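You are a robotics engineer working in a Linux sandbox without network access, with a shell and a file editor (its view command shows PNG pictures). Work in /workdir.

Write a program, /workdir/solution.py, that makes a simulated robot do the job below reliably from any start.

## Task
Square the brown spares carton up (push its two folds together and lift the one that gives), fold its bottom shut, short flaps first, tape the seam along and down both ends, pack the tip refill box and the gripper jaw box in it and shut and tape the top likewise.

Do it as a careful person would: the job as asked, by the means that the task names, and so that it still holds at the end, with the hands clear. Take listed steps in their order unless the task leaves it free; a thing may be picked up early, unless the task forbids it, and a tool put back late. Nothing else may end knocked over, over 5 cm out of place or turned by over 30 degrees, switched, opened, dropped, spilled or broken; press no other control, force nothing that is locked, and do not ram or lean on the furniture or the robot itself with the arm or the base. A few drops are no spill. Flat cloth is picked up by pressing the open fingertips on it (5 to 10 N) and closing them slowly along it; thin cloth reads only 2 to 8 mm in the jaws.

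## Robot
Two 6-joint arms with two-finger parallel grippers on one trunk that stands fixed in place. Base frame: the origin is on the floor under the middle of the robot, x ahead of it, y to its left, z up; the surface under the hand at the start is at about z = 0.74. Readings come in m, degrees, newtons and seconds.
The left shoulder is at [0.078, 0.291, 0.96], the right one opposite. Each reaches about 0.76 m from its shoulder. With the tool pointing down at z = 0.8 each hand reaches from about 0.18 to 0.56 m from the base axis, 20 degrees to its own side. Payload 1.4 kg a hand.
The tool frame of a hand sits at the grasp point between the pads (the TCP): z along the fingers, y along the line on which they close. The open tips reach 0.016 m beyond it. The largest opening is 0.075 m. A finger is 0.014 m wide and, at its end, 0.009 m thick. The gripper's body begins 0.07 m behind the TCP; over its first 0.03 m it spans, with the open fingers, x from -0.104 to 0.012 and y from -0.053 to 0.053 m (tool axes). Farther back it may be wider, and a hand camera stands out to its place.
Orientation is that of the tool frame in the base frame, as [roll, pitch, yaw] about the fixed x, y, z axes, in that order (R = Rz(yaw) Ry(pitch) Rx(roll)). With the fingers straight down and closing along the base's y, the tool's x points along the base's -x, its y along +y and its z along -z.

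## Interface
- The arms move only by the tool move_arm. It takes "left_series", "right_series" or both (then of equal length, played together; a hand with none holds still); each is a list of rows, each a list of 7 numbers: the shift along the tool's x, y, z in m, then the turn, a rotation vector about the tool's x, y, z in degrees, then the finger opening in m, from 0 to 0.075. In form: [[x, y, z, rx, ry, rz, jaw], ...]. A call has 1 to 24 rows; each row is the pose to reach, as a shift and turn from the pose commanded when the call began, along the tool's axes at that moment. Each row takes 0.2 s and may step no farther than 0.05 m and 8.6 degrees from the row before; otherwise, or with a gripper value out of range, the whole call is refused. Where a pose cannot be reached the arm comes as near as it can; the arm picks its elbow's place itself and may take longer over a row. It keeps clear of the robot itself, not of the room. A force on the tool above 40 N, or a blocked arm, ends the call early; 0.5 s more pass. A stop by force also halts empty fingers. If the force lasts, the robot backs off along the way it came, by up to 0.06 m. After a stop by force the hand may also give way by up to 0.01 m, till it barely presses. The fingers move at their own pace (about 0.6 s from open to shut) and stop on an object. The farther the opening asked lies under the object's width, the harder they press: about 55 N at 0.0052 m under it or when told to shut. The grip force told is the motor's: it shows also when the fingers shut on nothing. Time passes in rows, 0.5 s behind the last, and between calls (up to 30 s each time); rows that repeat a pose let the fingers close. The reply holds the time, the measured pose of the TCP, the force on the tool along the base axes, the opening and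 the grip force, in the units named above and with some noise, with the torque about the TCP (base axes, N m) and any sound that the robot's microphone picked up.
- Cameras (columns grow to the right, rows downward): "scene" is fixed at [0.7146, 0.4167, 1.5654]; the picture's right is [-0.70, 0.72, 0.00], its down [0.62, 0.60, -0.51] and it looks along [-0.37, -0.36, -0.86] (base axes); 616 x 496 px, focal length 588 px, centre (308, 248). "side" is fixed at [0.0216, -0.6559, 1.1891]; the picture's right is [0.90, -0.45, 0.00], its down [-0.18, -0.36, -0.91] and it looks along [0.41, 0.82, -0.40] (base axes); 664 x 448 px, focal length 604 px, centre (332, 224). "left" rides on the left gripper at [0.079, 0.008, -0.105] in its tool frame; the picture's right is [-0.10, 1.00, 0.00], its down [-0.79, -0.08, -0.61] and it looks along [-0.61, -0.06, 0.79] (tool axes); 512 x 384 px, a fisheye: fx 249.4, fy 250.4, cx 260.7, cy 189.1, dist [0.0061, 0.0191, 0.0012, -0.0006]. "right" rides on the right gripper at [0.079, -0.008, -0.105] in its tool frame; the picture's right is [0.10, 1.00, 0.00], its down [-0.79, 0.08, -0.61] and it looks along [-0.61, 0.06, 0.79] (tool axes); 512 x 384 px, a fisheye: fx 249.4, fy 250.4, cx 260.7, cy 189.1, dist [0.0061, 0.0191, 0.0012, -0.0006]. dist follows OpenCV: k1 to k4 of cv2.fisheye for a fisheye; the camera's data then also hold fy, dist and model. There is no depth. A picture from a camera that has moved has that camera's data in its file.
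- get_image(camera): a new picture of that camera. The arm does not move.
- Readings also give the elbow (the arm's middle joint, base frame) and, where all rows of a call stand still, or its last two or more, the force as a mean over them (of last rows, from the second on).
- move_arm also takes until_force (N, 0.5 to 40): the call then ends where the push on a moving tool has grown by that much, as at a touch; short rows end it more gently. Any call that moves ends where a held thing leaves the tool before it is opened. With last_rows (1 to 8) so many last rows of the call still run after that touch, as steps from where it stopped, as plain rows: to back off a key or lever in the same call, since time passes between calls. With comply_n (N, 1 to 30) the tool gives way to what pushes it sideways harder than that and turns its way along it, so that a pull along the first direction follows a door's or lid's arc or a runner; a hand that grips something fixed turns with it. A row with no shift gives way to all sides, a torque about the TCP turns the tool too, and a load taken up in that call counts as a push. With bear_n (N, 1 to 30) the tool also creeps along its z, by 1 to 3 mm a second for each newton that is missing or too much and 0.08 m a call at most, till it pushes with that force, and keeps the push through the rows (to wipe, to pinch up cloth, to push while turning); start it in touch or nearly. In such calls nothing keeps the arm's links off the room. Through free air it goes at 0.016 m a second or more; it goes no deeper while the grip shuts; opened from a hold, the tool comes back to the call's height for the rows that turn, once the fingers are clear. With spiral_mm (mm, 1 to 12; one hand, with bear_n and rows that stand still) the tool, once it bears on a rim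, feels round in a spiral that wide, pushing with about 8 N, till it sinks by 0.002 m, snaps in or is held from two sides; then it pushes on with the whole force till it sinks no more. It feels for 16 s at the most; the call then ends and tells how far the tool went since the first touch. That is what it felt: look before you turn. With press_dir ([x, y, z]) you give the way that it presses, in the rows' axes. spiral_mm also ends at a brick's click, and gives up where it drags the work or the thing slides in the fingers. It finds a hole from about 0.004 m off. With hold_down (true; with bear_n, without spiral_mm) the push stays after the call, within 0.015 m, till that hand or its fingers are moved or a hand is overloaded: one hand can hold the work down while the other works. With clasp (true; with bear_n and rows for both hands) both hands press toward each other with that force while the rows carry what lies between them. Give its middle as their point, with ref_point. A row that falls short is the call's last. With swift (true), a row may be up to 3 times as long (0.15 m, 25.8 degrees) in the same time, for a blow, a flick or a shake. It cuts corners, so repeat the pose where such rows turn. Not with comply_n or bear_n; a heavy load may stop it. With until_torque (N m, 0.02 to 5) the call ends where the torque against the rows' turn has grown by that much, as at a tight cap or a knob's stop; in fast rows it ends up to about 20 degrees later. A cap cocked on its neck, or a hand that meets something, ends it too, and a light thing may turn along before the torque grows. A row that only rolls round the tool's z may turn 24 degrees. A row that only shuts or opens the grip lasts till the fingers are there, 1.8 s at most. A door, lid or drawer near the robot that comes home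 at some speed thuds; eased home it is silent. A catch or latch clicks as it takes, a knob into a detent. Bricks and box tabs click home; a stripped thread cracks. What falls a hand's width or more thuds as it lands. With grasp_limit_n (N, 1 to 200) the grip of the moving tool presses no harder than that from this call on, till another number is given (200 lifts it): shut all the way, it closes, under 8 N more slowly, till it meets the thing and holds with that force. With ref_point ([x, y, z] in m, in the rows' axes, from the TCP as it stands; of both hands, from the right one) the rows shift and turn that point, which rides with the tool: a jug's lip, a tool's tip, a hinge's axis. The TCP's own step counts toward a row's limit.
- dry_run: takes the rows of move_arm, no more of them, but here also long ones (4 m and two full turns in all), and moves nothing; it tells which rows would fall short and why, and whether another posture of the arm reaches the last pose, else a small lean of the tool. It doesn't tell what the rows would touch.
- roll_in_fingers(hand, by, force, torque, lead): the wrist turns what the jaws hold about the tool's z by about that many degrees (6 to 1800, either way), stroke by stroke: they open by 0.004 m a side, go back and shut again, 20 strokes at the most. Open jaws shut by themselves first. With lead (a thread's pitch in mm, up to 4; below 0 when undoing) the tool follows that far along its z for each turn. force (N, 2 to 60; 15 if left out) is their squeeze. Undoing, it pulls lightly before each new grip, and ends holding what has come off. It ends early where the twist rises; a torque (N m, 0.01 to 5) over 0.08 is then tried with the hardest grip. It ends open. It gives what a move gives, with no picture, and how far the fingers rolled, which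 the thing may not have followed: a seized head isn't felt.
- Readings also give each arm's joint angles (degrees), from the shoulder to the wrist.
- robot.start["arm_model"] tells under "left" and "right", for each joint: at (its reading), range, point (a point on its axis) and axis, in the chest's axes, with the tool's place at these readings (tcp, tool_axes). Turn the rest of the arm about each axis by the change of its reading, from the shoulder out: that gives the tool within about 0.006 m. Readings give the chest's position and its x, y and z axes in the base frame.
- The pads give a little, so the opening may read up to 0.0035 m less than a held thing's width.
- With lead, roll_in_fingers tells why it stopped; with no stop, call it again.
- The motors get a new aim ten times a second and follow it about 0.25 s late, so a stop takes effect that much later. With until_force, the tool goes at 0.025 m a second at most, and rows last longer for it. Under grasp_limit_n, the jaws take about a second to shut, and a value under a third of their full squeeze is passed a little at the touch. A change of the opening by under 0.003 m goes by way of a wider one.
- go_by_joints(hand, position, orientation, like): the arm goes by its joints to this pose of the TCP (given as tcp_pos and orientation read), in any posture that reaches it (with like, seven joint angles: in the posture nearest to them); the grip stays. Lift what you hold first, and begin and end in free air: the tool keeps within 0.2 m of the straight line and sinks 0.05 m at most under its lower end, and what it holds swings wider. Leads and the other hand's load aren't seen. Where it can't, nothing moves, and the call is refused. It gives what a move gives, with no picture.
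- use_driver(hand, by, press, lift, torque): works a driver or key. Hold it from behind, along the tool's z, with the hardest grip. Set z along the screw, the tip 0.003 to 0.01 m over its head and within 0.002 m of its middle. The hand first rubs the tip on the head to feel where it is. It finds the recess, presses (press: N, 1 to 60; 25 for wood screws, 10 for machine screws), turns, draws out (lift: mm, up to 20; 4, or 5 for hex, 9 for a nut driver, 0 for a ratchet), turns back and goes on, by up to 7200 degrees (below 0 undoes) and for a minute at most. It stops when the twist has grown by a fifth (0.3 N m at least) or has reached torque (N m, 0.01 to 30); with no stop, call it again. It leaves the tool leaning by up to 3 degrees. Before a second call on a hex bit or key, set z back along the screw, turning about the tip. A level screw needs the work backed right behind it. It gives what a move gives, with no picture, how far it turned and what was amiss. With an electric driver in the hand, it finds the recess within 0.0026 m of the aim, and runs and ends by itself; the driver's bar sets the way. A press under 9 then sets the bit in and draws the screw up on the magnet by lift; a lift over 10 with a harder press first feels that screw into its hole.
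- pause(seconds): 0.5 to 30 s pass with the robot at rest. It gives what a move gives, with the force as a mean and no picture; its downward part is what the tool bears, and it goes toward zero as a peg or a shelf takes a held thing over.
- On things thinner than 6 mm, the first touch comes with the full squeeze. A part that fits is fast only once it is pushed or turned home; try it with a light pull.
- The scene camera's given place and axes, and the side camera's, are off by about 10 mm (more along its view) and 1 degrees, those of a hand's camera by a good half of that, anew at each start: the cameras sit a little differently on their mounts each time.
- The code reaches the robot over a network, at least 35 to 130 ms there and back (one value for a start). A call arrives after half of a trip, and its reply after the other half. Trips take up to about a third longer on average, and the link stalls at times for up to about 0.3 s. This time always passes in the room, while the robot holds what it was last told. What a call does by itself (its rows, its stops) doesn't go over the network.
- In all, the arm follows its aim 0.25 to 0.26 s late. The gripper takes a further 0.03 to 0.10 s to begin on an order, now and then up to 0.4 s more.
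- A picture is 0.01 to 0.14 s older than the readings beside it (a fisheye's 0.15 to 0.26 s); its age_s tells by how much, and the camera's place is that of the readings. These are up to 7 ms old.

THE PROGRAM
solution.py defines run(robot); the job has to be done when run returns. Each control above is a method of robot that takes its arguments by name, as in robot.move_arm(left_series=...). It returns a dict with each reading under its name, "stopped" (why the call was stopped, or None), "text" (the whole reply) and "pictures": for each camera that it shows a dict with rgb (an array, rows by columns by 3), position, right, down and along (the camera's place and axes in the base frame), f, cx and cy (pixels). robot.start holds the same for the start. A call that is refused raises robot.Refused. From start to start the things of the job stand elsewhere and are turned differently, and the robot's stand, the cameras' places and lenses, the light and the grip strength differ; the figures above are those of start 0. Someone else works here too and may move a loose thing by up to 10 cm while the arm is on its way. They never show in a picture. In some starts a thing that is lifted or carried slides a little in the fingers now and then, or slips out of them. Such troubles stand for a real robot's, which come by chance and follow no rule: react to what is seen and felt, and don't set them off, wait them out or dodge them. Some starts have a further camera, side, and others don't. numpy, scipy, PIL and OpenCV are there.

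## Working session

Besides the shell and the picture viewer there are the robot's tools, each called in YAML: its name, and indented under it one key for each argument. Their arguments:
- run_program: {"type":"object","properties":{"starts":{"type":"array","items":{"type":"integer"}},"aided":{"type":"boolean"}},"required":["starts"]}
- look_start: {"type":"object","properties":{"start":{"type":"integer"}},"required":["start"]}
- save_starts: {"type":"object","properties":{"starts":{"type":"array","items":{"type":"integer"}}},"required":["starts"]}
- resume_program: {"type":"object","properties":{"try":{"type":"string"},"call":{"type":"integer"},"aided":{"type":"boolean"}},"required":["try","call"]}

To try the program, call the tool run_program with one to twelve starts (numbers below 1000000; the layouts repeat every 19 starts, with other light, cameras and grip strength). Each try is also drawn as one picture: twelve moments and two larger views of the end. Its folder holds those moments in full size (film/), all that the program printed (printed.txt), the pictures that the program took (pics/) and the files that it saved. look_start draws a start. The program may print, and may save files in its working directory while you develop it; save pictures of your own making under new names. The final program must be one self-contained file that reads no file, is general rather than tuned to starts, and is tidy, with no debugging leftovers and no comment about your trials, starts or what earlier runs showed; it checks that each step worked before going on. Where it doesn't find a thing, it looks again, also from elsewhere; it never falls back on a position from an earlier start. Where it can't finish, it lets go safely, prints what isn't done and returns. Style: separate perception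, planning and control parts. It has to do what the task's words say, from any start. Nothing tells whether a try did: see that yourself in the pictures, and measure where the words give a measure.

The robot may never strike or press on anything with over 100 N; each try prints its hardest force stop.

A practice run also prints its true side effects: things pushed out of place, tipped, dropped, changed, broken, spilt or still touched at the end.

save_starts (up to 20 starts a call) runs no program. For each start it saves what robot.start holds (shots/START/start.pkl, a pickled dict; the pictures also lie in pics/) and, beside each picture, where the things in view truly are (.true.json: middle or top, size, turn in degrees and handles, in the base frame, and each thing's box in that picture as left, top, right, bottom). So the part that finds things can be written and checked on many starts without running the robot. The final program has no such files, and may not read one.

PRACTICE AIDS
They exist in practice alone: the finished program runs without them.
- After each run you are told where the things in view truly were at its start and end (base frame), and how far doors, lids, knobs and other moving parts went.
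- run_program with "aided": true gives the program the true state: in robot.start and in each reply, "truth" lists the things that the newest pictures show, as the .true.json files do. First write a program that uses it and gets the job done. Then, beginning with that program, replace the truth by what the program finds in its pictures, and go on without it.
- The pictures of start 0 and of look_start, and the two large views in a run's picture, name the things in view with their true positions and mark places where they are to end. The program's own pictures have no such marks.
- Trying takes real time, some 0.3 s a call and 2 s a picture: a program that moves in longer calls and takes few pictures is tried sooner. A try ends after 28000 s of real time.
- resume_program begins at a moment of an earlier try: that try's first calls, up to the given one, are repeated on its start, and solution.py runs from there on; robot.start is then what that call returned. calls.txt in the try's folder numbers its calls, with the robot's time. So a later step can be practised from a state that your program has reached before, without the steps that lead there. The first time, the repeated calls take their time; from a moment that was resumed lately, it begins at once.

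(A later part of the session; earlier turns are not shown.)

```bash
cd /workdir; sed -n 431,850p s/f_job.py
```

```text
        """Rolls the carton till its upper end points up (1) or down (-1)."""
        for _ in range(4):
            if self.carton.T[2, 2] * upward > 0.5:
                return
            standing = abs(self.carton.T[2, 2]) > 0.5
            if standing or not can_roll(self.arms, self.carton):
                self.bring(shifted(FOLDING_PLACE, 0.035 * X))
            taped = self.carton.flap('front') > 80
            self.roll(shifted(FOLDING_PLACE, 0.045 * standing * X), 0.02 if taped and not standing else 0.01)
        raise Interrupted('the carton does not stand')

    def roll(self, goal, forward):
        aims, rolled = rolling(self.carton, goal, forward)
        rig = self.rig
        self.approach(*aims(0, 0.02, 0.025))
        self.expect(rolled, rolled.at(pose(rot(Y, 90) @ rolled.T[:3, :3], goal[:3, 3] + 0.15 * X)))
        rig.move(*aims(0, 0, 0.02))
        rig.settle(*HANDS)
        rig.move_both([aims(0, 0), aims(0, 0, squeeze=6)], speed=0.04)
        rig.move_both([aims(angle, 0.022, squeeze=6) for angle in range(0, 91, 15)], speed=0.08, turn=4)
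        rig.move_both([aims(90, -0.002, squeeze=6), aims(90, 0)], speed=0.04)
        rig.move(*aims(90, 0, 0.022), speed=0.08)
        self.find(CARTON)

    def bring(self, place, *leeway):
        """Carries the carton to a place, in stages that the hands can follow."""
        for _ in range(5):
            if near(self.carton.T, place, *leeway):
                return
            start = level([*self.carton.T[:2, 3], TABLE], yaw_of(self.carton.T))
            shift, turn = apart(start, place)
            self.carry(between(start, place, 1 / np.ceil(max(shift / 0.11, turn / 33))))
        raise Interrupted('the carton does not stay where it is put')

    def carry(self, goal):
        aims, rig = carrying(self.arms, self.carton, goal), self.rig
        self.approach(*aims(0, 0.02, 0.025))
        self.expect(self.carton.moved(goal))
        rig.move(*aims(0, 0, 0.02))
        rig.move_both([aims(0), aims(0, squeeze=5)], speed=0.04)
        rig.move_both([aims(share, 0.012, squeeze=5) for share in np.linspace(0, 1, 4)], speed=0.07, turn=3)
        rig.move_both([aims(1, -0.002, squeeze=5), aims(1)], speed=0.04)
        rig.move_both([aims(1, 0, 0.02), aims(1, 0.02, 0.025)], speed=0.1)
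        self.find(CARTON)

    def swing(self, goal):
        """Slides the standing carton to a place by its upright back flap."""
        start, rig = self.carton.rim(), self.rig
        end = shifted(goal, (start[2, 3] - TABLE) * Z)
        self.approach(pinching(start, 'left', 0.05, 0.05), at_rest('right'))
        self.expect(self.carton.at(goal))
        rig.move(pinching(start, 'left', 0, 0.05), speed=0.08)
        rig.settle('left')
        rig.move(pinching(start, 'left', 0, 0), rows=5)
        rig.move([pinching(between(start, end, k / 5), 'left', 0, 0) for k in range(1, 6)], speed=0.08, turn=4)
        rig.settle('left')
        rig.move(pinching(end, 'left', 0, 0.05), rows=4)
        rig.move(pinching(end, 'left', 0.05, 0.05))
        self.find(CARTON)

    def set_square(self):
        """Brings the carton before the robot. While both its ends are open, its walls give way easily."""
        for _ in range(3):
            if abs(self.carton.angles['wall'] - 90) < 4:
                return self.bring(FOLDING_PLACE)
            self.bring(FOLDING_PLACE, 0.05, 9)
            self.true_up(FOLDING_PLACE)
        raise Interrupted('the carton does not stay square')

    def true_up(self, goal):
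        """Takes the open carton by its long flaps and slides it to a place with its walls square."""
        start, wall, rig = self.carton.rim(), self.carton.angles['wall'], self.rig
        end = shifted(goal, (start[2, 3] - TABLE) * Z)

        def aims(share, height, jaw):
            return [pinching(between(start, end, share), hand, height, jaw, wall + share * (91 - wall)) for hand in HANDS]

        self.approach(*aims(0, 0.05, 0.055))
        self.expect(self.carton.at(goal, angles={'wall': 90}))
        rig.move(*aims(0, 0, 0.055), speed=0.08)
        rig.move(*aims(0, 0, 0), rows=5)
        rig.move_both([aims(share, 0.003, 0) for share in (0.3, 0.6, 1)], speed=0.06, turn=3)
        rig.move(*aims(1, 0, 0.05), rows=4)
        rig.move(*aims(1, 0.05, 0.05))
        self.find(CARTON)

    def turn_over(self):
        self.stand(-1)
        self.things[CARTON] = self.carton.renamed()

    # -------------------------------------------------------------------------------------- shutting an end

    def close_end(self):
        if not self.strip_laid:
            self.make_room()
            self.fold_flaps()
            self.tape()
        self.stow_gun()
        self.check_tape()

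    def fold_flaps(self):
        if self.carton.flap('front') < 25 and min(map(self.carton.flap, HANDS)) < 70:
            self.set_square()
            self.fold_short_flaps()
        place = taping_place([self.things[LEAFLET]] if LEAFLET in self.things else [])
        for _ in range(3):
            if self.carton.flap('back') < 25 and not near(self.carton.T, place, 0.011, 3):
                self.swing(place)
        self.bring(place, 0.02, 5)
        if self.carton.flap('front') < 40:
            self.bend_front_flap()
        if self.carton.flap('back') < 40:
            self.bend_back_flap()

    def fold_short_flaps(self):
        """Folds the short flaps far in, since they spring back by two fifths; boxes inside stop the left one early."""
        rim, rig = self.carton.rim(), self.rig
        first, last = (-32, {'left': 140, 'right': 165}) if self.packed else (-6, dict.fromkeys(HANDS, 165))

        def aims(angle, push=0, gap=0.0):
            return [on_short_flap(rim, hand, min(angle, last[hand]), push, gap) for hand in HANDS]

        self.approach(*aims(first, 0, 0.03))
        self.expect(self.carton)
        rig.move(*aims(first), speed=0.05)
        rig.move_both([aims(angle, 2) for angle in range(first + 15, 151, 15)] + [aims(160, 3), aims(165, 5)], speed=0.05)
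        self.expect(self.carton.folded(**{hand: 0.59 * angle for hand, angle in last.items()}))
        rig.pause(5)
        rig.move_both([aims(120), aims(90), aims(70), aims(70, 0, 0.03)], speed=0.08)
        if min(map(self.find(CARTON, pictures=self.view_ends()).flap, HANDS)) < 70:
            raise Interrupted('a short flap is not folded')

    def bend_front_flap(self):
        """Folds the front flap down once, while the left hand steadies the carton and keeps the short flap under."""
        rim, rig, first = self.carton.rim(), self.rig, self.carton.flap('front')
        angles = np.linspace(first, 88, 7)

        def steady(pull=0):
            return astride_back_flap(rim, 0.0475, 0.003, 0.053, pull)

        self.approach(astride_back_flap(rim, 0.058, 0.10, 0.065), on_long_flap(rim, 'front', first, gap=0.03))
        self.expect(self.carton.folded(front=51), self.carton.folded(front=25))
        rig.move(astride_back_flap(rim, 0.058, 0.003, 0.065), on_long_flap(rim, 'front', first, gap=0.02), speed=0.08)
        rig.settle(*HANDS)
        rig.move(steady(), on_long_flap(rim, 'front', first), speed=0.04)
        rig.move([steady(6 * cos(a)) for a in angles], [on_long_flap(rim, 'front', a, 6) for a in angles], speed=0.04)
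        rig.pause(4)
        rig.move([steady(1), steady()], [on_long_flap(rim, 'front', *place) for place in ((70, 3), (50, 0), (45, 0, 0.02))],
                 speed=0.06)
        rig.move([astride_back_flap(rim, 0.055, height, 0.065) for height in (0.003, 0.095)])
        if self.find(CARTON).flap('front') < 40:
            raise Interrupted('the front flap sprang back')

    def bend_back_flap(self):
        rim, rig, first = self.carton.rim(), self.rig, self.carton.flap('back')
        angles = np.linspace(first, 88, 7)
        self.approach(on_long_flap(rim, 'back', first, gap=0.02), against_front_wall(rim, 0.02))
        self.expect(self.carton.folded(back=51), self.carton.folded(back=25))
        rig.move(on_long_flap(rim, 'back', first), against_front_wall(rim, 0), speed=0.04)
        rig.move([on_long_flap(rim, 'back', a, 6) for a in angles], [against_front_wall(rim, 0, 6 * cos(a)) for a in angles],
                 speed=0.04)
        rig.pause(4)
        rig.move([on_long_flap(rim, 'back', *place) for place in ((70, 3), (50, 0), (45, 0, 0.03))],
                 [against_front_wall(rim, *place) for place in ((0, 1), (0, 0), (0.04, 0))], speed=0.06)
        if self.find(CARTON).flap('back') < 40:
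            raise Interrupted('the back flap sprang back')

    def on_seam(self, along, height, lean, forward=0.0, upward=0.0):
        """The right hand's aim for a place of the gun's roller and a force on it."""
        rim, grasp = self.carton.rim(), self.arms['right'].load.grasp
        return Aim(gun_on_seam(rim, along, height, lean) @ grasp, upward * Z - forward * rim[:3, 0], at=inv(grasp)[:3, 3])

    def take_gun(self):
        """Takes the gun as taping needs it held; where it lies badly for that, it is first laid anew."""
        arm = self.arms['right']

        def ease(gun):
            if not gun.lies_flat():
                return -np.inf
            if gun.T[2, 2] < 0:
                return swing_comfort(arm, gun, self.space(GUN))
            return grasp_comfort(arm, gun, gun_grasp(), self.space(GUN))

        self.put_back('left')
        for _ in range(8):
            gun = self.things[GUN]
            if arm.load and apart(arm.load.grasp, gun_grasp())[1] < 10:
                return
            if arm.load:
                self.put_back('right')
            elif ease(gun) < 2:
                self.shift(GUN, [], lambda place: ease(place) > 8)
            elif gun.T[2, 2] < 0:
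                self.swing_gun_over()
            else:
                self.pick('right', gun, gun_grasp())
        raise Failed('the gun cannot be taken')

    def swing_gun_over(self):
        """Lays the gun on its other face, with a grip so light that it swings between the fingers."""
        gun = self.things[GUN]
        self.grip('right', gun, inv(gun.T) @ swinging_over(gun)[0][0], 12)
        tools, guns = swinging_over(self.things[GUN])
        self.rig.move(right=tools, speed=0.08)
        self.leave('right', gun.at(guns[-1]))

    def tape(self):
        """Holds the long flaps shut and lays one strip up the right wall, along the seam and down the left wall."""
        rig, gun = self.rig, self.on_seam
        self.take_gun()
        self.go('right', gun(0.145, 0.04, -8))
        rig.move(right=gun(0.145, 0.03, -8), speed=0.04)
        self.measure_grasp('right')
        rim = self.carton.rim()
        self.approach(on_both_flaps(rim, 50, height=0.03), None)
        self.expect(self.carton.folded(front=90, back=90))
        rig.move([on_both_flaps(rim, angle, 15 * sin(angle) * (angle > 50)) for angle in range(50, 91, 10)], speed=0.04)
        self.confirm(CARTON)
        rim, wall = self.carton.rim(), LONG / 2 + BOARD + ROLLER
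        for push in (5.5, 7, 8.5):
            rig.heard()
            rig.move(right=[gun(0.138, -0.01, -8), gun(0.135, -0.046, -8)], speed=0.06)
            rig.move(right=[gun(wall, -0.045, -8), gun(wall, -0.042, -8, push)], speed=0.04, hold=3)
            rig.move(right=gun(wall, -0.012, -8, push, 1), speed=0.03)
            if 'rip' in rig.heard():
                break
        rig.move(right=[gun(wall, -0.008, -8, 2, 1), gun(wall, 0.02, -8, 0, 1), gun(0.10, 0.02, -8),
                        gun(0.098, ROLLER, -8, 1, -8), gun(0.03, ROLLER, -18, 1.5, -8)], speed=0.04)
        held = self.arms['left'].aim
        rig.move(Aim(), speed=0.04)
        rig.move([shifted(held, rim[:3, :3] @ step) for step in ([-0.01, 0, 0.03], [-0.03, 0.08, 0.03])])
        rig.move(beside_seam(rim, -0.04, 0.095, 0.025), by_joints=True)
        lean = last_lean(self.arms['right'], rim)
        rig.move(right=[gun(-0.04, ROLLER, 18, 1.5, -8), gun(-0.09, ROLLER, lean, 1.5, -8)], speed=0.04)
        rig.move([beside_seam(rim, -0.02, 0.055, 0.015), beside_seam(rim, -0.02, 0.043)], speed=0.08)
        rig.move(beside_seam(rim, -0.02, 0.043, press=15), speed=0.04)
        rig.move(right=[gun(-0.105, ROLLER, lean, 1.5, -7), gun(-0.108, ROLLER, lean, 1, -1), gun(-0.13, 0.01, lean, 1),
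                        gun(-0.13, -0.014, lean), gun(-wall, -0.014, lean), gun(-wall, -0.014, lean, -5.5)], speed=0.04, hold=2)
        rig.move(right=gun(-wall, -0.042, lean, -5.5, -1), speed=0.03)
        rig.heard()
        for lean in (38, 30, 20):
            rig.move(right=gun(-wall, -0.042, lean, -4), speed=0.04)
            if 'snap' in rig.heard():
                break
        self.strip_laid = True
        rig.move(right=[gun(-wall, -0.042, lean), gun(-0.136, -0.04, lean), gun(-0.138, -0.04, 35)], speed=0.06)
        rig.move([Aim(), shifted(self.arms['left'].aim, [-0.01, 0.01, 0.02])], speed=0.06)
        rig.travel(self.space(), at_rest('left'))
        rig.move(right=[gun(-0.138, 0.04, 30), gun(-0.05, 0.07, 0)], speed=0.1)

    def stow_gun(self):
        """Lays the gun where it was, or, while there is work to do, as near as leaves room for that."""
        def stowed():
            return self.things[GUN].T[2, 2] > 0.99 and near(self.things[GUN].T, place.T, 0.03, 20)

        place = self.free_place('right', self.homes[GUN], gun_grasp(), [] if self.packed else [(WORK_AREA, 0)], most_turn=15)
        if self.arms['right'].load or not stowed():
            self.take_gun()
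            self.put('right', place)
        if not stowed():
            raise Interrupted('the gun does not lie where it was put')

    def check_tape(self):
        """Looks whether the flaps stay shut and tape lies along the seam and down both ends."""
        pictures, least = [], 0.4 if self.poor_strips else 0.65
        self.expect(self.carton.folded(front=90, back=90), self.carton.folded(front=51, back=51))
        for choice in range(3):
            pictures += self.view_ends(choice)
            shares = taped_shares(pictures, self.find(CARTON, pictures=pictures), self.others(CARTON))
            if (shares > least).all():
                break
        self.strip_laid = False
        self.poor_strips += 1
        if min(self.carton.flap('front'), self.carton.flap('back')) < 80 or (shares <= least).any():
            raise Interrupted('the tape did not take everywhere')
        self.poor_strips = 0

    # -------------------------------------------------------------------------------------- packing

    def splay(self):
        """Bends the short flaps outward, to make way for the hands."""
        rim, rig = self.carton.rim(), self.rig

        def aims(*place, **more):
            return [in_short_flap(rim, hand, *place, **more) for hand in HANDS]

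        self.approach(*aims(0, gap=0.012, height=0.05))
        self.expect(self.carton.folded(left=-24, right=-24))
        rig.move(*aims(0, gap=0.012))
        rig.move_both([aims(angle, 3) for angle in (10, 25, 40, 55)], speed=0.04)
        rig.pause(4)
        rig.move_both([aims(25), aims(0), aims(0, height=0.06)], speed=0.06)
        if max(map(self.find(CARTON).flap, HANDS)) > -12:
            raise Interrupted('a short flap sprang back')

    def open_wide(self):
        self.bring(FOLDING_PLACE)
        if max(map(self.carton.flap, HANDS)) > -12:
            self.splay()

    def take_box(self, name, along):
        """Takes a box as the carton needs it held; one that lies badly for that is first set elsewhere."""
        def grasp_of(box):
            hand = self.hand_for(name)
            return best_grasp(self.arms[hand], packing_grasps(box, hand, along), self.space(name))

        def suits(place):
            return all(grasp_of(place.nudged({axis: off}))[0] > 6 for axis, off in product('xy', (0.012, -0.012)))

        if grasp_of(self.things[name])[0] < 3:
            self.shift(name, [], suits)
        ease, box, grasp = grasp_of(self.things[name])
        if ease < 0:
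            raise Interrupted(f'the {name} is out of reach')
        self.pick(self.hand_for(name), box, grasp)

    def pack(self, name, along, across, tilt):
        """Lays a box along one long wall; it goes in tilted, so that the hand keeps clear of that wall."""
        if name in self.packed:
            return
        self.open_wide()
        hand, rig = self.hand_for(name), self.rig
        if not self.arms[hand].load:
            self.take_box(name, along)

        def inside(share, height, lean=0.0):
            pitch = np.interp(height, (0.12, 0.19), (0, 12))
            return in_carton(self.carton, self.things[name], hand, along, share * across, height, lean * tilt, pitch)

        self.go(hand, inside(0.3, 0.2) @ self.arms[hand].load.grasp)
        grasp = self.measure_grasp(hand)
        self.confirm(CARTON)
        rig.move(**{hand: [inside(0.3, 0.19) @ grasp, inside(0.4, 0.12, 0.3) @ grasp]}, speed=0.06)
        rig.settle(hand)
        rig.move(**{hand: [inside(0.75, 0.05, 1) @ grasp, inside(1, 0.002, 1) @ grasp]}, speed=0.04)
        self.things[name] = box = self.things[name].at(inside(1, 0))
        way_out = [inside(1, 0.002, 1), inside(0.75, 0.03, 1), inside(0.2, 0.10), inside(0, 0.17)]
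        if not shows_inside(self.draw_out(hand, box, grasp, way_out), self.carton, box):
            self.expect(*box.fallen())
            raise Interrupted(f'the {name} is not in the carton')
        self.note_packed(name)
        self.find(CARTON)

    def draw_out(self, hand, box, grasp, way):
        """Lets go of a box in the carton, and gives the hand's picture from above.

        Fingers that open too far are wedged between a wall and the other box, and take everything up with them.
        """
        for play in (0.0045, 0.0025, 0.001):
            self.release(hand, box.size[1] + play)
            self.rig.move(**{hand: [T @ grasp for T in way[1:]]}, speed=0.06)
            picture = self.cameras.take(hand)
            if colour_share(picture, box.at(self.arms[hand].T @ inv(grasp), resting=False)) < 0.55:
                return picture
            self.rig.move(**{hand: [T @ grasp for T in way[-2::-1]]}, speed=0.06)
        raise Failed('the hand is stuck in the carton')

    def note_packed(self, name):
        self.packed.append(self.things.pop(name).name)
        self.doubts.pop(name, None)
        self.expect(self.carton)

    def look_after(self, name, hands):
        """A box that left the fingers over the carton may have landed in it."""
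        thing, carton = self.things[name], self.carton
        if isinstance(thing, Box) and carton.T[2, 2] > 0.5 and clearance(footprint(thing), footprint(carton)) < 0.02:
            if any(shows_inside(picture, carton, thing) for picture in self.view(dict.fromkeys(hands, carton.rim()[:3, 3]))):
                return self.note_packed(name)
        self.find(name, hands)

    def push_aside(self):
        """Slides the first box against the near wall, which leaves room for the second and the fingers."""
        def tips(*place, **more):
            return beside_box(self.carton, 'left', *place, **more)

        for across, tilt in ((0.034, -15), (0.042, -19)):
            self.open_wide()
            self.approach(tips(0.008, 0.185, 0, pitch=10), at_rest('right'))
            self.expect(self.carton)
            self.rig.move([tips(0.018, 0.1, -8), tips(across, 0.055, tilt)], speed=0.08)
            self.rig.settle('left')
            self.rig.move([tips(across, 0.02, tilt), tips(0.012, 0.018, -3), tips(-0.007, 0.016, 0)], speed=0.03)
            pushed = length(self.arms['left'].error()) < 0.012
            self.rig.move([tips(0.003, 0.02, 0), tips(0.003, 0.12, 0), tips(0.003, 0.185, 0, pitch=10)], speed=0.08)
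            self.find(CARTON)
            if pushed:
                return

    # -------------------------------------------------------------------------------------- giving up

    def let_go(self):
        """Sets down what the hands hold and takes them away, as far as that can be done."""
        try:
            self.back_off()
            for hand in HANDS:
                self.put_back(hand)
            self.withdraw()
        except (Interrupted, Failed) as reason:
            print(f'The hands could not be cleared: {reason}.')


def run(robot):
    job = Job(robot)
    steps = job.steps()
    for number, (_, step) in enumerate(steps):
        try:
            job.attempt(step)
        except Failed as reason:
            job.let_go()
            print(f'Gave up: {reason}. Not done: {"; ".join(text for text, _ in steps[number:])}.')
            return
    print('The carton is packed, shut and taped.')
```

```bash
cd /workdir; cat s/d_planning.py
```

```text
# ======================================================================================================
# Planning
# ======================================================================================================

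WORK_AREA = np.array([(0.2, -0.28), (0.6, -0.335), (0.6, 0.325), (0.2, 0.29)])    # the hands sweep it low
TABLE_EDGE = 0.25                           # the table begins no farther ahead than this
PARKING = ((0.22, 0.7), (-0.65, 0.55))      # where things may be set aside
UNSEEN = [(block(0.4, 1.0, 0.58), pose(p=[0.73, 0, TABLE])), (block(0.9, 2.0, 0.14), pose(p=[0.6, 0, TABLE]))]
FLAT_PLACE = level([0.368, 0.06, TABLE], -90)
FOLDING_PLACE = level([0.355, 0, TABLE], -90)
TAPING_PLACES = [level([x, y, TABLE], yaw) for x, y, yaw in ((0.42, -0.035, -33), (0.41, -0.035, -34), (0.405, -0.035, -37))]
SWINGING_PLACE = level([0.5, -0.605, TABLE], 56) @ pose(rot(Y, 180))     # of a gun that lies on its wrong face
RELAXED = np.array([0, 10, 110, 30, 90, 0.0])
SIGHT_LINE = rot(Y, 20)                     # turns the line that a hand's camera sees best along onto the tool's z
CAMERA = np.array([0.079, 0, -0.105])
# Where a hand's camera may stand as seen from what it looks at: the distance, and pairs of an azimuth,
# counted toward the hand's side, and an elevation.
OUTER_BEARINGS = 0.42, ((180, 62), (150, 55), (180, 50), (150, 42), (-150, 50), (125, 55))
INNER_BEARINGS = 0.42, ((105, 45), (130, 45), (80, 42), (150, 55), (105, 30), (130, 30), (150, 35))
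CLOSE_BEARINGS = 0.27, ((92, 30), (100, 30), (100, 40), (105, 33), (110, 28))


class Aim:
    """A tool pose (None: stay), the force to exert there at a point in tool axes, and the jaws' opening."""

    def __init__(self, T=None, force=NONE, jaw=None, at=0.012 * Z):
        self.T, self.force, self.jaw, self.at = T, np.asarray(force, float), jaw, at


# ------------------------------------------------------------------------------------------ free ways

class Space:
    """The boxes that an arm has to keep off."""

    def __init__(self, solids):
        self.solids, solids = solids, [*solids, *ROBOT_STAND, TABLE_TOP]
        self.R = np.array([T[:3, :3] for _, T in solids])
        self.p = np.array([T[:3, 3] for _, T in solids])
        self.half = np.array([solid.half for solid, _ in solids])

    def gaps(self, spheres):
        """For each box, how far the nearest of the spheres is from it."""
        beyond = abs((spheres[None, :, :3] - self.p[:, None]) @ self.R) - self.half[:, None]
        return (length(np.maximum(beyond, 0)) + np.minimum(beyond.max(axis=2), 0) - spheres[:, 3]).min(axis=1)


def gap_between(these, those):
    """How far the spheres of two arms are apart, beyond what the robot itself keeps between them."""
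    return (length(these[:, None, :3] - those[None, :, :3]) - these[:, 3:] - those[:, 3]).min() - 0.035


def route(arm, other, goal, space, chance, clearance=0.025):
    """A way by the joints to a pose. Gives how much clearance it lacks at its worst, and its poses."""
    kinematics, obstacle = arm.kinematics, other.spheres(other.q_aim, whole=True)

    def room(q):
        spheres = arm.spheres(q)
        return np.r_[space.gaps(spheres), gap_between(spheres, obstacle)]

    start, end = arm.q_aim, kinematics.solve(goal, arm.q_aim)[0]
    room_at_start, room_at_end = room(start), room(end)

    def lack(way, limit):
        worst = 0.0
        for a, b in zip(way, way[1:]):
            for q in np.linspace(a, b, int(abs(b - a).max() / 4) + 2)[1:]:
                near_ends = np.minimum(room_at_start + 0.001 * abs(q - start).max(),
                                       room_at_end + 0.001 * abs(q - end).max())
                worst = max(worst, (np.minimum(clearance, near_ends - 0.004) - room(q)).max())
                if worst >= limit:
                    return worst
        return worst

    best = lack([start, end], 1), []
    for attempt in range(120):
        if best[0] <= 0:
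            break
        vias = []
        for share in ([0.5], [0.15, 0.85])[attempt % 2]:
            T = kinematics.forward(start + (end - start) * np.clip(share + 0.2 * chance.normal(), 0, 1))
            detour = (0.04 * SIDE[arm.name] * Y + 0.1 * Z + 0.06 * chance.normal(size=3)) * min(1, 0.25 + attempt / 40)
            via = kinematics.inverse(shifted(T, detour), start + (end - start) * share, 12)[0]
            vias.append(np.clip(via, kinematics.low + 8, kinematics.high - 8))
        best = min(best, (lack([start, *vias, end], best[0]), vias), key=lambda tried: tried[0])
    return max(best[0], clearance - room_at_end[-1]), [kinematics.forward(q) for q in best[1]] + [goal]


def comfort(arm, poses, space=None, jaw=0.0):
    """A measure in degrees of how easily an arm takes some poses in turn; below 0 it can't."""
    q, worst = RELAXED, np.inf
    for k, T in enumerate(poses):
        q, miss = arm.kinematics.inverse(T, q, 25) if k else arm.kinematics.solve(T, q)
        worst = min(worst, arm.kinematics.ease(q, miss))
        if space and worst > 0:
            worst = min(worst, 2000 * space.gaps(arm.kinematics.spheres(q, jaw)[:-UPPER_ARM]).min())
    return worst


# ------------------------------------------------------------------------------------------ viewpoints

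def gaze(target, azimuth, elevation, distance, roll):
    """The tool pose from which the hand's camera looks at a point."""
    away = rot(Z, azimuth) @ rot(Y, -elevation) @ X
    R = axes(-away, -Z) @ rot(Z, roll) @ SIGHT_LINE
    return pose(R, target + distance * away - R @ CAMERA)


def hiding(spheres, camera, marks):
    """The share of some marks that an arm's spheres hide from a camera."""
    return (nearest_sphere(spheres * [1, 1, 1, 1.4], camera, unit(marks - camera)) < length(marks - camera)).mean()


def viewpoints(arm, target, space, other_arm, scene_camera, bearings=None):
    """Poses from which a hand sees a point; first those in which the arm leaves the scene camera's view free."""
    marks = target + np.array(list(product((-0.1, 0, 0.1), (-0.13, 0, 0.13), (-0.03, 0.05))))
    distance, directions = bearings or (OUTER_BEARINGS if target[1] * SIDE[arm.name] > 0.15 else INNER_BEARINGS)
    found = []
    for azimuth, elevation in directions:
        for roll in (0, 45, -45, 90):
            T = gaze(target, azimuth * SIDE[arm.name], elevation, distance, roll * SIDE[arm.name])
            q, miss = arm.kinematics.inverse(T, RELAXED, 20)
            spheres = arm.kinematics.spheres(q, JAW_OPEN)
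            room = min(space.gaps(spheres[:-UPPER_ARM]).min(), gap_between(spheres, other_arm))
            if arm.kinematics.ease(q, miss) > 8 and room > 0.04:
                found.append((hiding(spheres, scene_camera, marks) + 0.03 * len(found), T))
                break
    return [T for _, T in sorted(found, key=lambda view: view[0])]


def at_rest(hand, ahead=0.3, aside=0.3):
    return Aim(slanted([ahead, aside * SIDE[hand], 1.0], Y * SIDE[hand], 10))


def out_of_sight(arm, camera, thing, space):
    """The rest at which an arm hides the least of a thing from a camera."""
    def cost(aim):
        spheres = arm.kinematics.spheres(arm.kinematics.solve(aim.T, RELAXED)[0], JAW_OPEN)
        return hiding(spheres, camera, marks_of(thing)) + (comfort(arm, [aim.T], space) < 8)

    return min((at_rest(arm.name, *place) for place in product((0.3, 0.42, 0.2), (0.3, 0.42, 0.55, 0.68))), key=cost)


def calibration_poses(arm, other, target, space, count=9):
    """Poses from which a hand sees the flat carton, with its joints as differently bent as can be."""
    chance, side, postures = np.random.default_rng(1), SIDE[arm.name], []
    obstacle = other.spheres(other.q_aim, whole=True)
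    for _ in range(250):
        azimuth, elevation, distance, roll = chance.uniform((50, 35, 0.27, -110), (200, 88, 0.38, 110))
        q, miss = arm.kinematics.inverse(gaze(target, azimuth * side, elevation, distance, roll), RELAXED, 12)
        spheres = arm.kinematics.spheres(q, JAW_OPEN)
        if (arm.kinematics.ease(q, miss) > 10 and space.gaps(spheres[:-UPPER_ARM]).min() > 0.025
                and gap_between(spheres, obstacle) > 0.045):
            postures.append(q)
    chosen = [arm.q_aim]
    for _ in range(min(count, len(postures))):
        chosen.append(max(postures, key=lambda q: length((q - chosen) * [1.5, 1.5, 1.5, 1, 1, 0.6]).min()))
    tour = [chosen.pop(0)]
    while chosen:
        tour.append(chosen.pop(int(abs(chosen - tour[-1]).max(axis=1).argmin())))
    return [arm.kinematics.forward(q) for q in tour[1:]]


# ------------------------------------------------------------------------------------------ grasps

def fingertips(point, z, x, reach=0.010):
    """The tool pose that puts the spot this far beyond the TCP on a point."""
    R = axes(z, x)
    return pose(R, np.asarray(point) - reach * R[:, 2])


def slanted(point, out, tilt):
    """Fingertips on a point, with the hand leaning toward out and its camera outermost."""
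    return fingertips(point, -unit(out) * sin(tilt) - Z * cos(tilt), unit(out))


def gun_grasp(tilt=12, turn=0, along=0.0, roll=0):
    """The tool's pose in the gun's axes: on the handle close behind the roll, leaning back from it."""
    R = rot(HANDLE_WAY, roll) @ axes(-Z * cos(tilt) - HANDLE_WAY * sin(tilt), -HANDLE_WAY) @ rot(Z, turn)
    return pose(R, HANDLE + (along - 0.041) * HANDLE_WAY - (0.004 - 0.003 * cos(roll)) * Z)


def swinging_over(gun):
    """Plans to raise the gun by the end of its handle till it hangs, draw it in and lower it on its other face.

    It swings between the fingers, and comes down askew since its roll lies to one side. Gives the tool's and the gun's poses.
    """
    inward, end, size = unit(gun.T[:3, :3] @ HANDLE_WAY * [1, 1, 0]), HANDLE + 0.04 * HANDLE_WAY, 0.286
    foot = np.array([*(apply(gun.T, end) - size * inward)[:2], TABLE])
    tools, guns = [], []
    for angle, drawn, lift in ([(angle, 0, 0) for angle in range(0, 85, 14)] + [(90, 0, 0.03), (90, size, 0.03)]
                               + [(angle, size, -0.004 * sin(angle)) for angle in range(96, 181, 14)]):
        point = foot + (size * cos(angle) + drawn) * inward + (size * sin(angle) + 0.028 * abs(cos(angle)) + lift) * Z
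        pitch = np.interp(angle, (0, 90, 180), (0, 45, 24))
        tools.append(pose(axes(-inward * sin(pitch) - Z * cos(pitch), inward), point))
        askew = rot(Z, -22 * (angle > 90))
        guns.append(pose(askew @ rot(np.cross(inward, Z), angle) @ gun.T[:3, :3], point) @ pose(p=-end))
    return tools, guns


def swing_comfort(arm, gun, space):
    tools, guns = swinging_over(gun)
    swept = np.vstack([placed_spheres(T, GUN_SPHERES) for T in guns[1:]])
    room = min(space.gaps(swept)[:-1].min() - 0.01, tools[0][0, 3] - TABLE_EDGE)
    return min(2000 * room, comfort(arm, tools, space, 0.05))


def box_grasp(box, pitch, along=0.0, roll=0):
    """The tool's pose in a box's axes: across it at its top, with the hand's camera toward the box's +x."""
    return pose(rot(X, roll) @ rot(Y, pitch) @ np.diag([1, -1, -1]), [along, 0, box.size[2] / 2 - 0.002])


def turned_round(box):
    return box.at(box.T @ level(NONE, 180))


def grasp_comfort(arm, thing, grasp, space):
    T = thing.T @ grasp
    return comfort(arm, [shifted(T, 0.06 * Z), T], Space(space.solids + thing.bulk()), min(thing.grip.width + 0.028, JAW_OPEN))


def placing_comfort(arm, thing, grasp, space):
    """As grasp_comfort, but without what is the same at every place: the fingers' gaps to the thing and to the table."""
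    T = thing.T @ grasp
    return comfort(arm, [shifted(T, 0.06 * Z), shifted(T, 0.008 * Z)], space, min(thing.grip.width + 0.028, JAW_OPEN))


def best_grasp(arm, choices, space):
    """Of some triples of a cost, a thing and a grasp, the best; it is given with its comfort in place of the cost."""
    rated = [(grasp_comfort(arm, thing, grasp, space), cost, thing, grasp) for cost, thing, grasp in choices]
    ease, _, thing, grasp = max(rated, key=lambda choice: (choice[0] > 3, min(choice[0], 20) - choice[1]))
    return ease, thing, grasp


def packing_grasps(box, hand, place):
    """The grasps with which a hand fits in the carton while the box is at this place along it."""
    return [(0.3 * pitch, candidate, box_grasp(box, pitch, 0.003 - 0.0017 * pitch + SIDE[hand] * place))
            for candidate, pitch in product((box, turned_round(box)), (0, 10, 20))]


def moving_grasps(thing):
    """The grasps with which a thing can be set elsewhere."""
    if isinstance(thing, Gun):
        ways = product((12, 30, 50, -5, -25, -45), (0, 180), (0, 0.03, 0.06), (0, 22, -22, 36, -36), (0, 180))
        choices = [(0.1 * abs(tilt - 12) + turn / 60 + 150 * along + roll ** 2 / 73, thing,
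                    gun_grasp(tilt, turn, along, roll + face)) for tilt, turn, along, roll, face in ways]
        return [choice for choice in choices if (thing.T @ choice[2])[2, 2] < -0.2]
    return [(0.05 * abs(pitch) + 100 * along + 0.4 * abs(roll), box, box_grasp(thing, pitch, along, roll))
            for box, pitch, along, roll in product((thing, turned_round(thing)), (-20, 0, 20, 40), (0, 0.03), (0, 15, -15))]


def footprint(*things):
    return cv2.convexHull(np.float32(np.vstack([thing.corners()[:, :2] for thing in things])))[:, 0]


def clearance(these, those):
    """About how far two convex polygons are apart; below 0 they overlap."""
    gaps = []
    for a, b in ((these, those), (those, these)):
        sides = unit(np.roll(a, -1, axis=0) - a)
        normals = np.c_[sides[:, 1], -sides[:, 0]]
        gaps.append(((b @ normals.T).min(axis=0) - (a @ normals.T).max(axis=0)).max())
    return max(gaps)


def parking_places(thing, taken, most_turn):
    """The thing at free places of the table, clear of the polygons taken; the nearest come first."""
    (near, far), (right, left) = PARKING
    turns = [turn for turn in (0, 15, -15, 30, -30, 60, -60, 90, -90, 135, -135, 180) if abs(turn) <= most_turn]
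    steps = product(np.arange(-0.3, 0.31, 0.02), np.arange(-0.36, 0.37, 0.02), turns)
    for x, y, turn in sorted(steps, key=lambda step: np.hypot(*step[:2]) + abs(step[2]) / 2000 + (step[2] / 300) ** 2):
        moved = thing.nudged({'x': x, 'y': y, 'yaw': turn})
        shape = footprint(moved)
        if ((shape > (near, right)) & (shape < (far, left))).all() and all(
                clearance(shape, polygon) > gap for polygon, gap in taken):
            yield moved


# ------------------------------------------------------------------------------------------ the carton

def edge_on(footing, hand, along, height, tilt, across=0.0):
    """Shut fingers that lean out along the lying carton, with their inner edge at a place of its footing."""
    inward = SIDE[hand] * X
    middle = np.array([along, across, height]) - FINGER_THICK * (inward * cos(tilt) + Z * sin(tilt))
    return footing @ fingertips(middle, inward * sin(tilt) - Z * cos(tilt), -Y, FINGER_END)


def dragging(footing, height, press=0, across=0.0):
    """Both hands on the flat carton."""
    return [Aim(edge_on(footing, hand, along, height, 15, across), -press * Z, 0)
            for hand, along in zip(HANDS, (-0.03, 0.17))]


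def rolling(carton, goal, forward):
    """Plans a quarter roll away from the robot, with the carton clasped by its short walls.

    The hands take it near its middle, forward of it by so much. Gives a function that tells the hands' aims
    for an angle, a height over the table, a gap to the walls and a squeeze, and the carton as it ends.
    """
    start = level(carton.middle(), yaw_of(carton.T)) @ pose(p=-forward * Y)
    corners, held = apply(inv(start), carton.corners()), inv(start) @ carton.T
    end = goal @ pose(p=-held[2, 3] * Y)

    def aims(angle, height, gap=0.0, squeeze=0):
        frame = between(start, end, angle / 90)
        frame[2, 3] = TABLE + 0.002 + height - (corners @ rot(X, -angle).T)[:, 2].min()
        frame = frame @ pose(rot(X, 52 - angle))
        return [Aim(frame @ slanted(-side * X * (0.116 + gap), -side * X, 49) @ pose(rot(Z, -145 * side)),
                    side * squeeze * frame[:3, 0], 0) for side in SIDE.values()]

    return aims, carton.at(end @ pose(rot(X, -90)) @ held)


def can_roll(arms, carton):
    """Whether the hands can take the lying carton for a roll, with some room left to the robot's stand."""
    aims = rolling(carton, FOLDING_PLACE, 0.01)[0](0, 0.01, 0.01)
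    return all(comfort(arms[hand], [aim.T, shifted(aim.T, -0.017 * X)], Space([])) > 3 for hand, aim in zip(HANDS, aims))


def carrying(arms, carton, goal):
    """Plans to clasp the carton high on two walls and set it down at a goal.

    Gives a function that tells the hands' aims for a share of the way, a height, a gap and a squeeze.
    """
    start = carton.rim()
    end = shifted(goal, (start[2, 3] - TABLE) * Z)
    axis = 0 if abs(wrapped(yaw_of(start) + 90)) < 45 else 1
    space = Space(carton.solids())

    def aim(hand, style, share, height=0.0, gap=0.0, squeeze=0):
        frame = between(start, end, share)
        out = frame[:3, axis] * np.sign(start[1, axis]) * SIDE[hand]
        point = frame[:3, 3] + out * ((LONG, WIDE)[axis] / 2 + 0.011 + gap) + Z * (height - 0.018)
        return Aim(slanted(point, rot(Z, style[0]) @ out, 48) @ pose(rot(Z, style[1])), -squeeze * out, 0)

    def ease(hand, style):
        return min(comfort(arms[hand], [aim(hand, style, share, 0.02, 0.02).T for share in (0, 1)]) - 15,
                   comfort(arms[hand], [aim(hand, style, 0, 0, 0.006).T], space))

    styles = list(product((-50, -35, -20, 0, 20, 35, 50), (-135, -90, -45, 45, 90, 135, 180)))
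    best = {hand: max(styles, key=lambda style: ease(hand, style)) for hand in HANDS}
    return lambda *place, **more: [aim(hand, best[hand], *place, **more) for hand in HANDS]


def flap_axes(inward, angle):
    """The direction along a flap at this angle, and that out of its outer face."""
    return Z * cos(angle) + inward * sin(angle), Z * sin(angle) - inward * cos(angle)


def on_short_flap(rim, hand, angle, push=0, gap=0.0):
    """Shut fingers on the outside of the short flap on a hand's side."""
    inward = SIDE[hand] * X
    along, out = flap_axes(inward, angle)
    point = -inward * LONG / 2 - Z * BOARD + along * (0.058 - 0.00004 * angle) + out * (BOARD + 0.005 + gap)
    tilt = np.interp(angle, (-30, 0, 90, 150), (60, 55, 40, 20))
    return Aim(rim @ slanted(point, -inward, tilt), -push * rim[:3, :3] @ out, 0)


def in_short_flap(rim, hand, angle, push=0, gap=0.0, height=0.0):
    """Shut fingers on the inside of the short flap on a hand's side, which is bent out by this angle."""
    inward = SIDE[hand] * X
    along, out = flap_axes(inward, -angle)
    point = -inward * (LONG / 2 - (FINGER_THICK + gap) * cos(angle)) + along * 0.055
    point = point + Z * (0.004 * sin(angle) - BOARD + height)
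    return Aim(rim @ fingertips(point, -Z, -Y, 0.012), push * rim[:3, :3] @ out, 0)


def on_long_flap(rim, wall, angle, push=0, gap=0.0, radius=0.052):
    """Shut fingers on the outside of a long flap: the right hand's on the front one, the left hand's on the back one."""
    inward, place, lean, tilt, thick = {'front': (Y, -0.055, -Y, 57, 0.006),
                                        'back': (-Y, -0.03, 0.9 * Y - X, 50, 0.006 + 0.004 * cos(angle))}[wall]
    along, out = flap_axes(inward, angle)
    point = X * place - inward * WIDE / 2 + along * radius + out * (BOARD + thick + gap)
    return Aim(rim @ slanted(point, lean, tilt), -push * rim[:3, :3] @ out, 0)


def astride_back_flap(rim, across, height, jaw, pull=0):
    """The left hand with a finger on either side of the back flap; the inner one keeps the short flap down."""
    return Aim(rim @ slanted([-0.06, across, height], -X, 50), -pull * rim[:3, 1], jaw)


def against_front_wall(rim, gap, push=0):
    return Aim(rim @ slanted([-0.03, -0.08 - gap, -0.012], -Y, 57), push * rim[:3, 1], 0)


def pinching(rim, hand, height, jaw, wall=90):
    """The left hand round the upright back flap, or the right hand round the front flap."""
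    side = SIDE[hand]
    point = side * np.array([WIDE / 2 * cos(wall) - 0.04, WIDE / 2 * sin(wall) + BOARD / 2, 0]) + Z * (0.048 + height)
    return Aim(rim @ slanted(point, -side * X, 35), jaw=jaw)


def on_both_flaps(rim, angle, press=0, height=0.0):
    """The left hand with a finger on either long flap."""
    along, out = flap_axes(-Y, angle)
    finger = Y * WIDE / 2 + 0.047 * along + out * [0, 0.008, 0.009]
    return Aim(rim @ slanted([-0.06, 0, finger[2] + height], -X, 25), -press * Z, 2 * finger[1] - FINGER_THICK)


def beside_seam(rim, along, across, height=0.0, press=0):
    """The left hand on the shut back flap, with its elbow out of the tape gun's way."""
    point = [along, across, BOARD + 0.008 + height]
    return Aim(rim @ fingertips(point, 0.33 * X - 0.53 * Y - Z, rot(Z, 108) @ -X, 0.012), -press * Z, 0)


def gun_on_seam(rim, along, height, lean):
    """The gun with its roller over the seam, leading toward the left wall; its handle leans that way."""
    return rim @ pose(rot(Y, -lean) @ np.column_stack([X, Z, -Y]), [along, 0, BOARD + height])


def last_lean(arm, rim):
    """How far the gun leans at the left wall: well clear of its blade's cutting, if the wrist has that room at the robot's stand."""
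    def room(lean):
        q = arm.kinematics.solve(gun_on_seam(rim, -0.13, -0.014, lean) @ arm.load.grasp, arm.q_aim)[0]
        return Space([]).gaps(arm.kinematics.spheres(q - arm.offsets, 0)[:-UPPER_ARM]).min()

    return next((lean for lean in (47, 45, 43) if room(lean) > 0.014), 41)


def taping_place(leaflets):
    """The first of some handy places at which the gun keeps clear of the leaflet, or else the clearest."""
    def gap(place):
        spheres = placed_spheres(gun_on_seam(shifted(place, 0.105 * Z), 0.135, -0.05, -8), GUN_SPHERES)
        return Space(solids_of(leaflets)).gaps(spheres)[:-len(ROBOT_STAND) - 1].min(initial=0.012)

    return max(TAPING_PLACES, key=gap)


def beside_box(carton, hand, across, height, tilt, pitch=0):
    """Shut fingers in the carton, with their tips this high over its floor."""
    R = rot(X, -tilt) @ rot(Z, 180 * (hand == 'left')) @ rot(Y, pitch) @ np.diag([1, -1, -1])
    return Aim(floor_of(carton) @ pose(R, [0, across, height]) @ pose(p=-FINGER_END * Z), jaw=0)


def floor_of(carton):
    return level([*carton.T[:2, 3], TABLE + 0.0085], yaw_of(carton.T))


def in_carton(carton, box, hand, along, across, height, tilt, pitch):
    """The pose of a box this high over the floor of the carton."""
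    rise = box.size[2] / 2 * cos(tilt) + box.size[1] / 2 * abs(sin(tilt)) + height
    return floor_of(carton) @ pose(rot(X, -tilt) @ rot(Z, 180 * (hand == 'left')) @ rot(Y, pitch), [along, across, rise])
```

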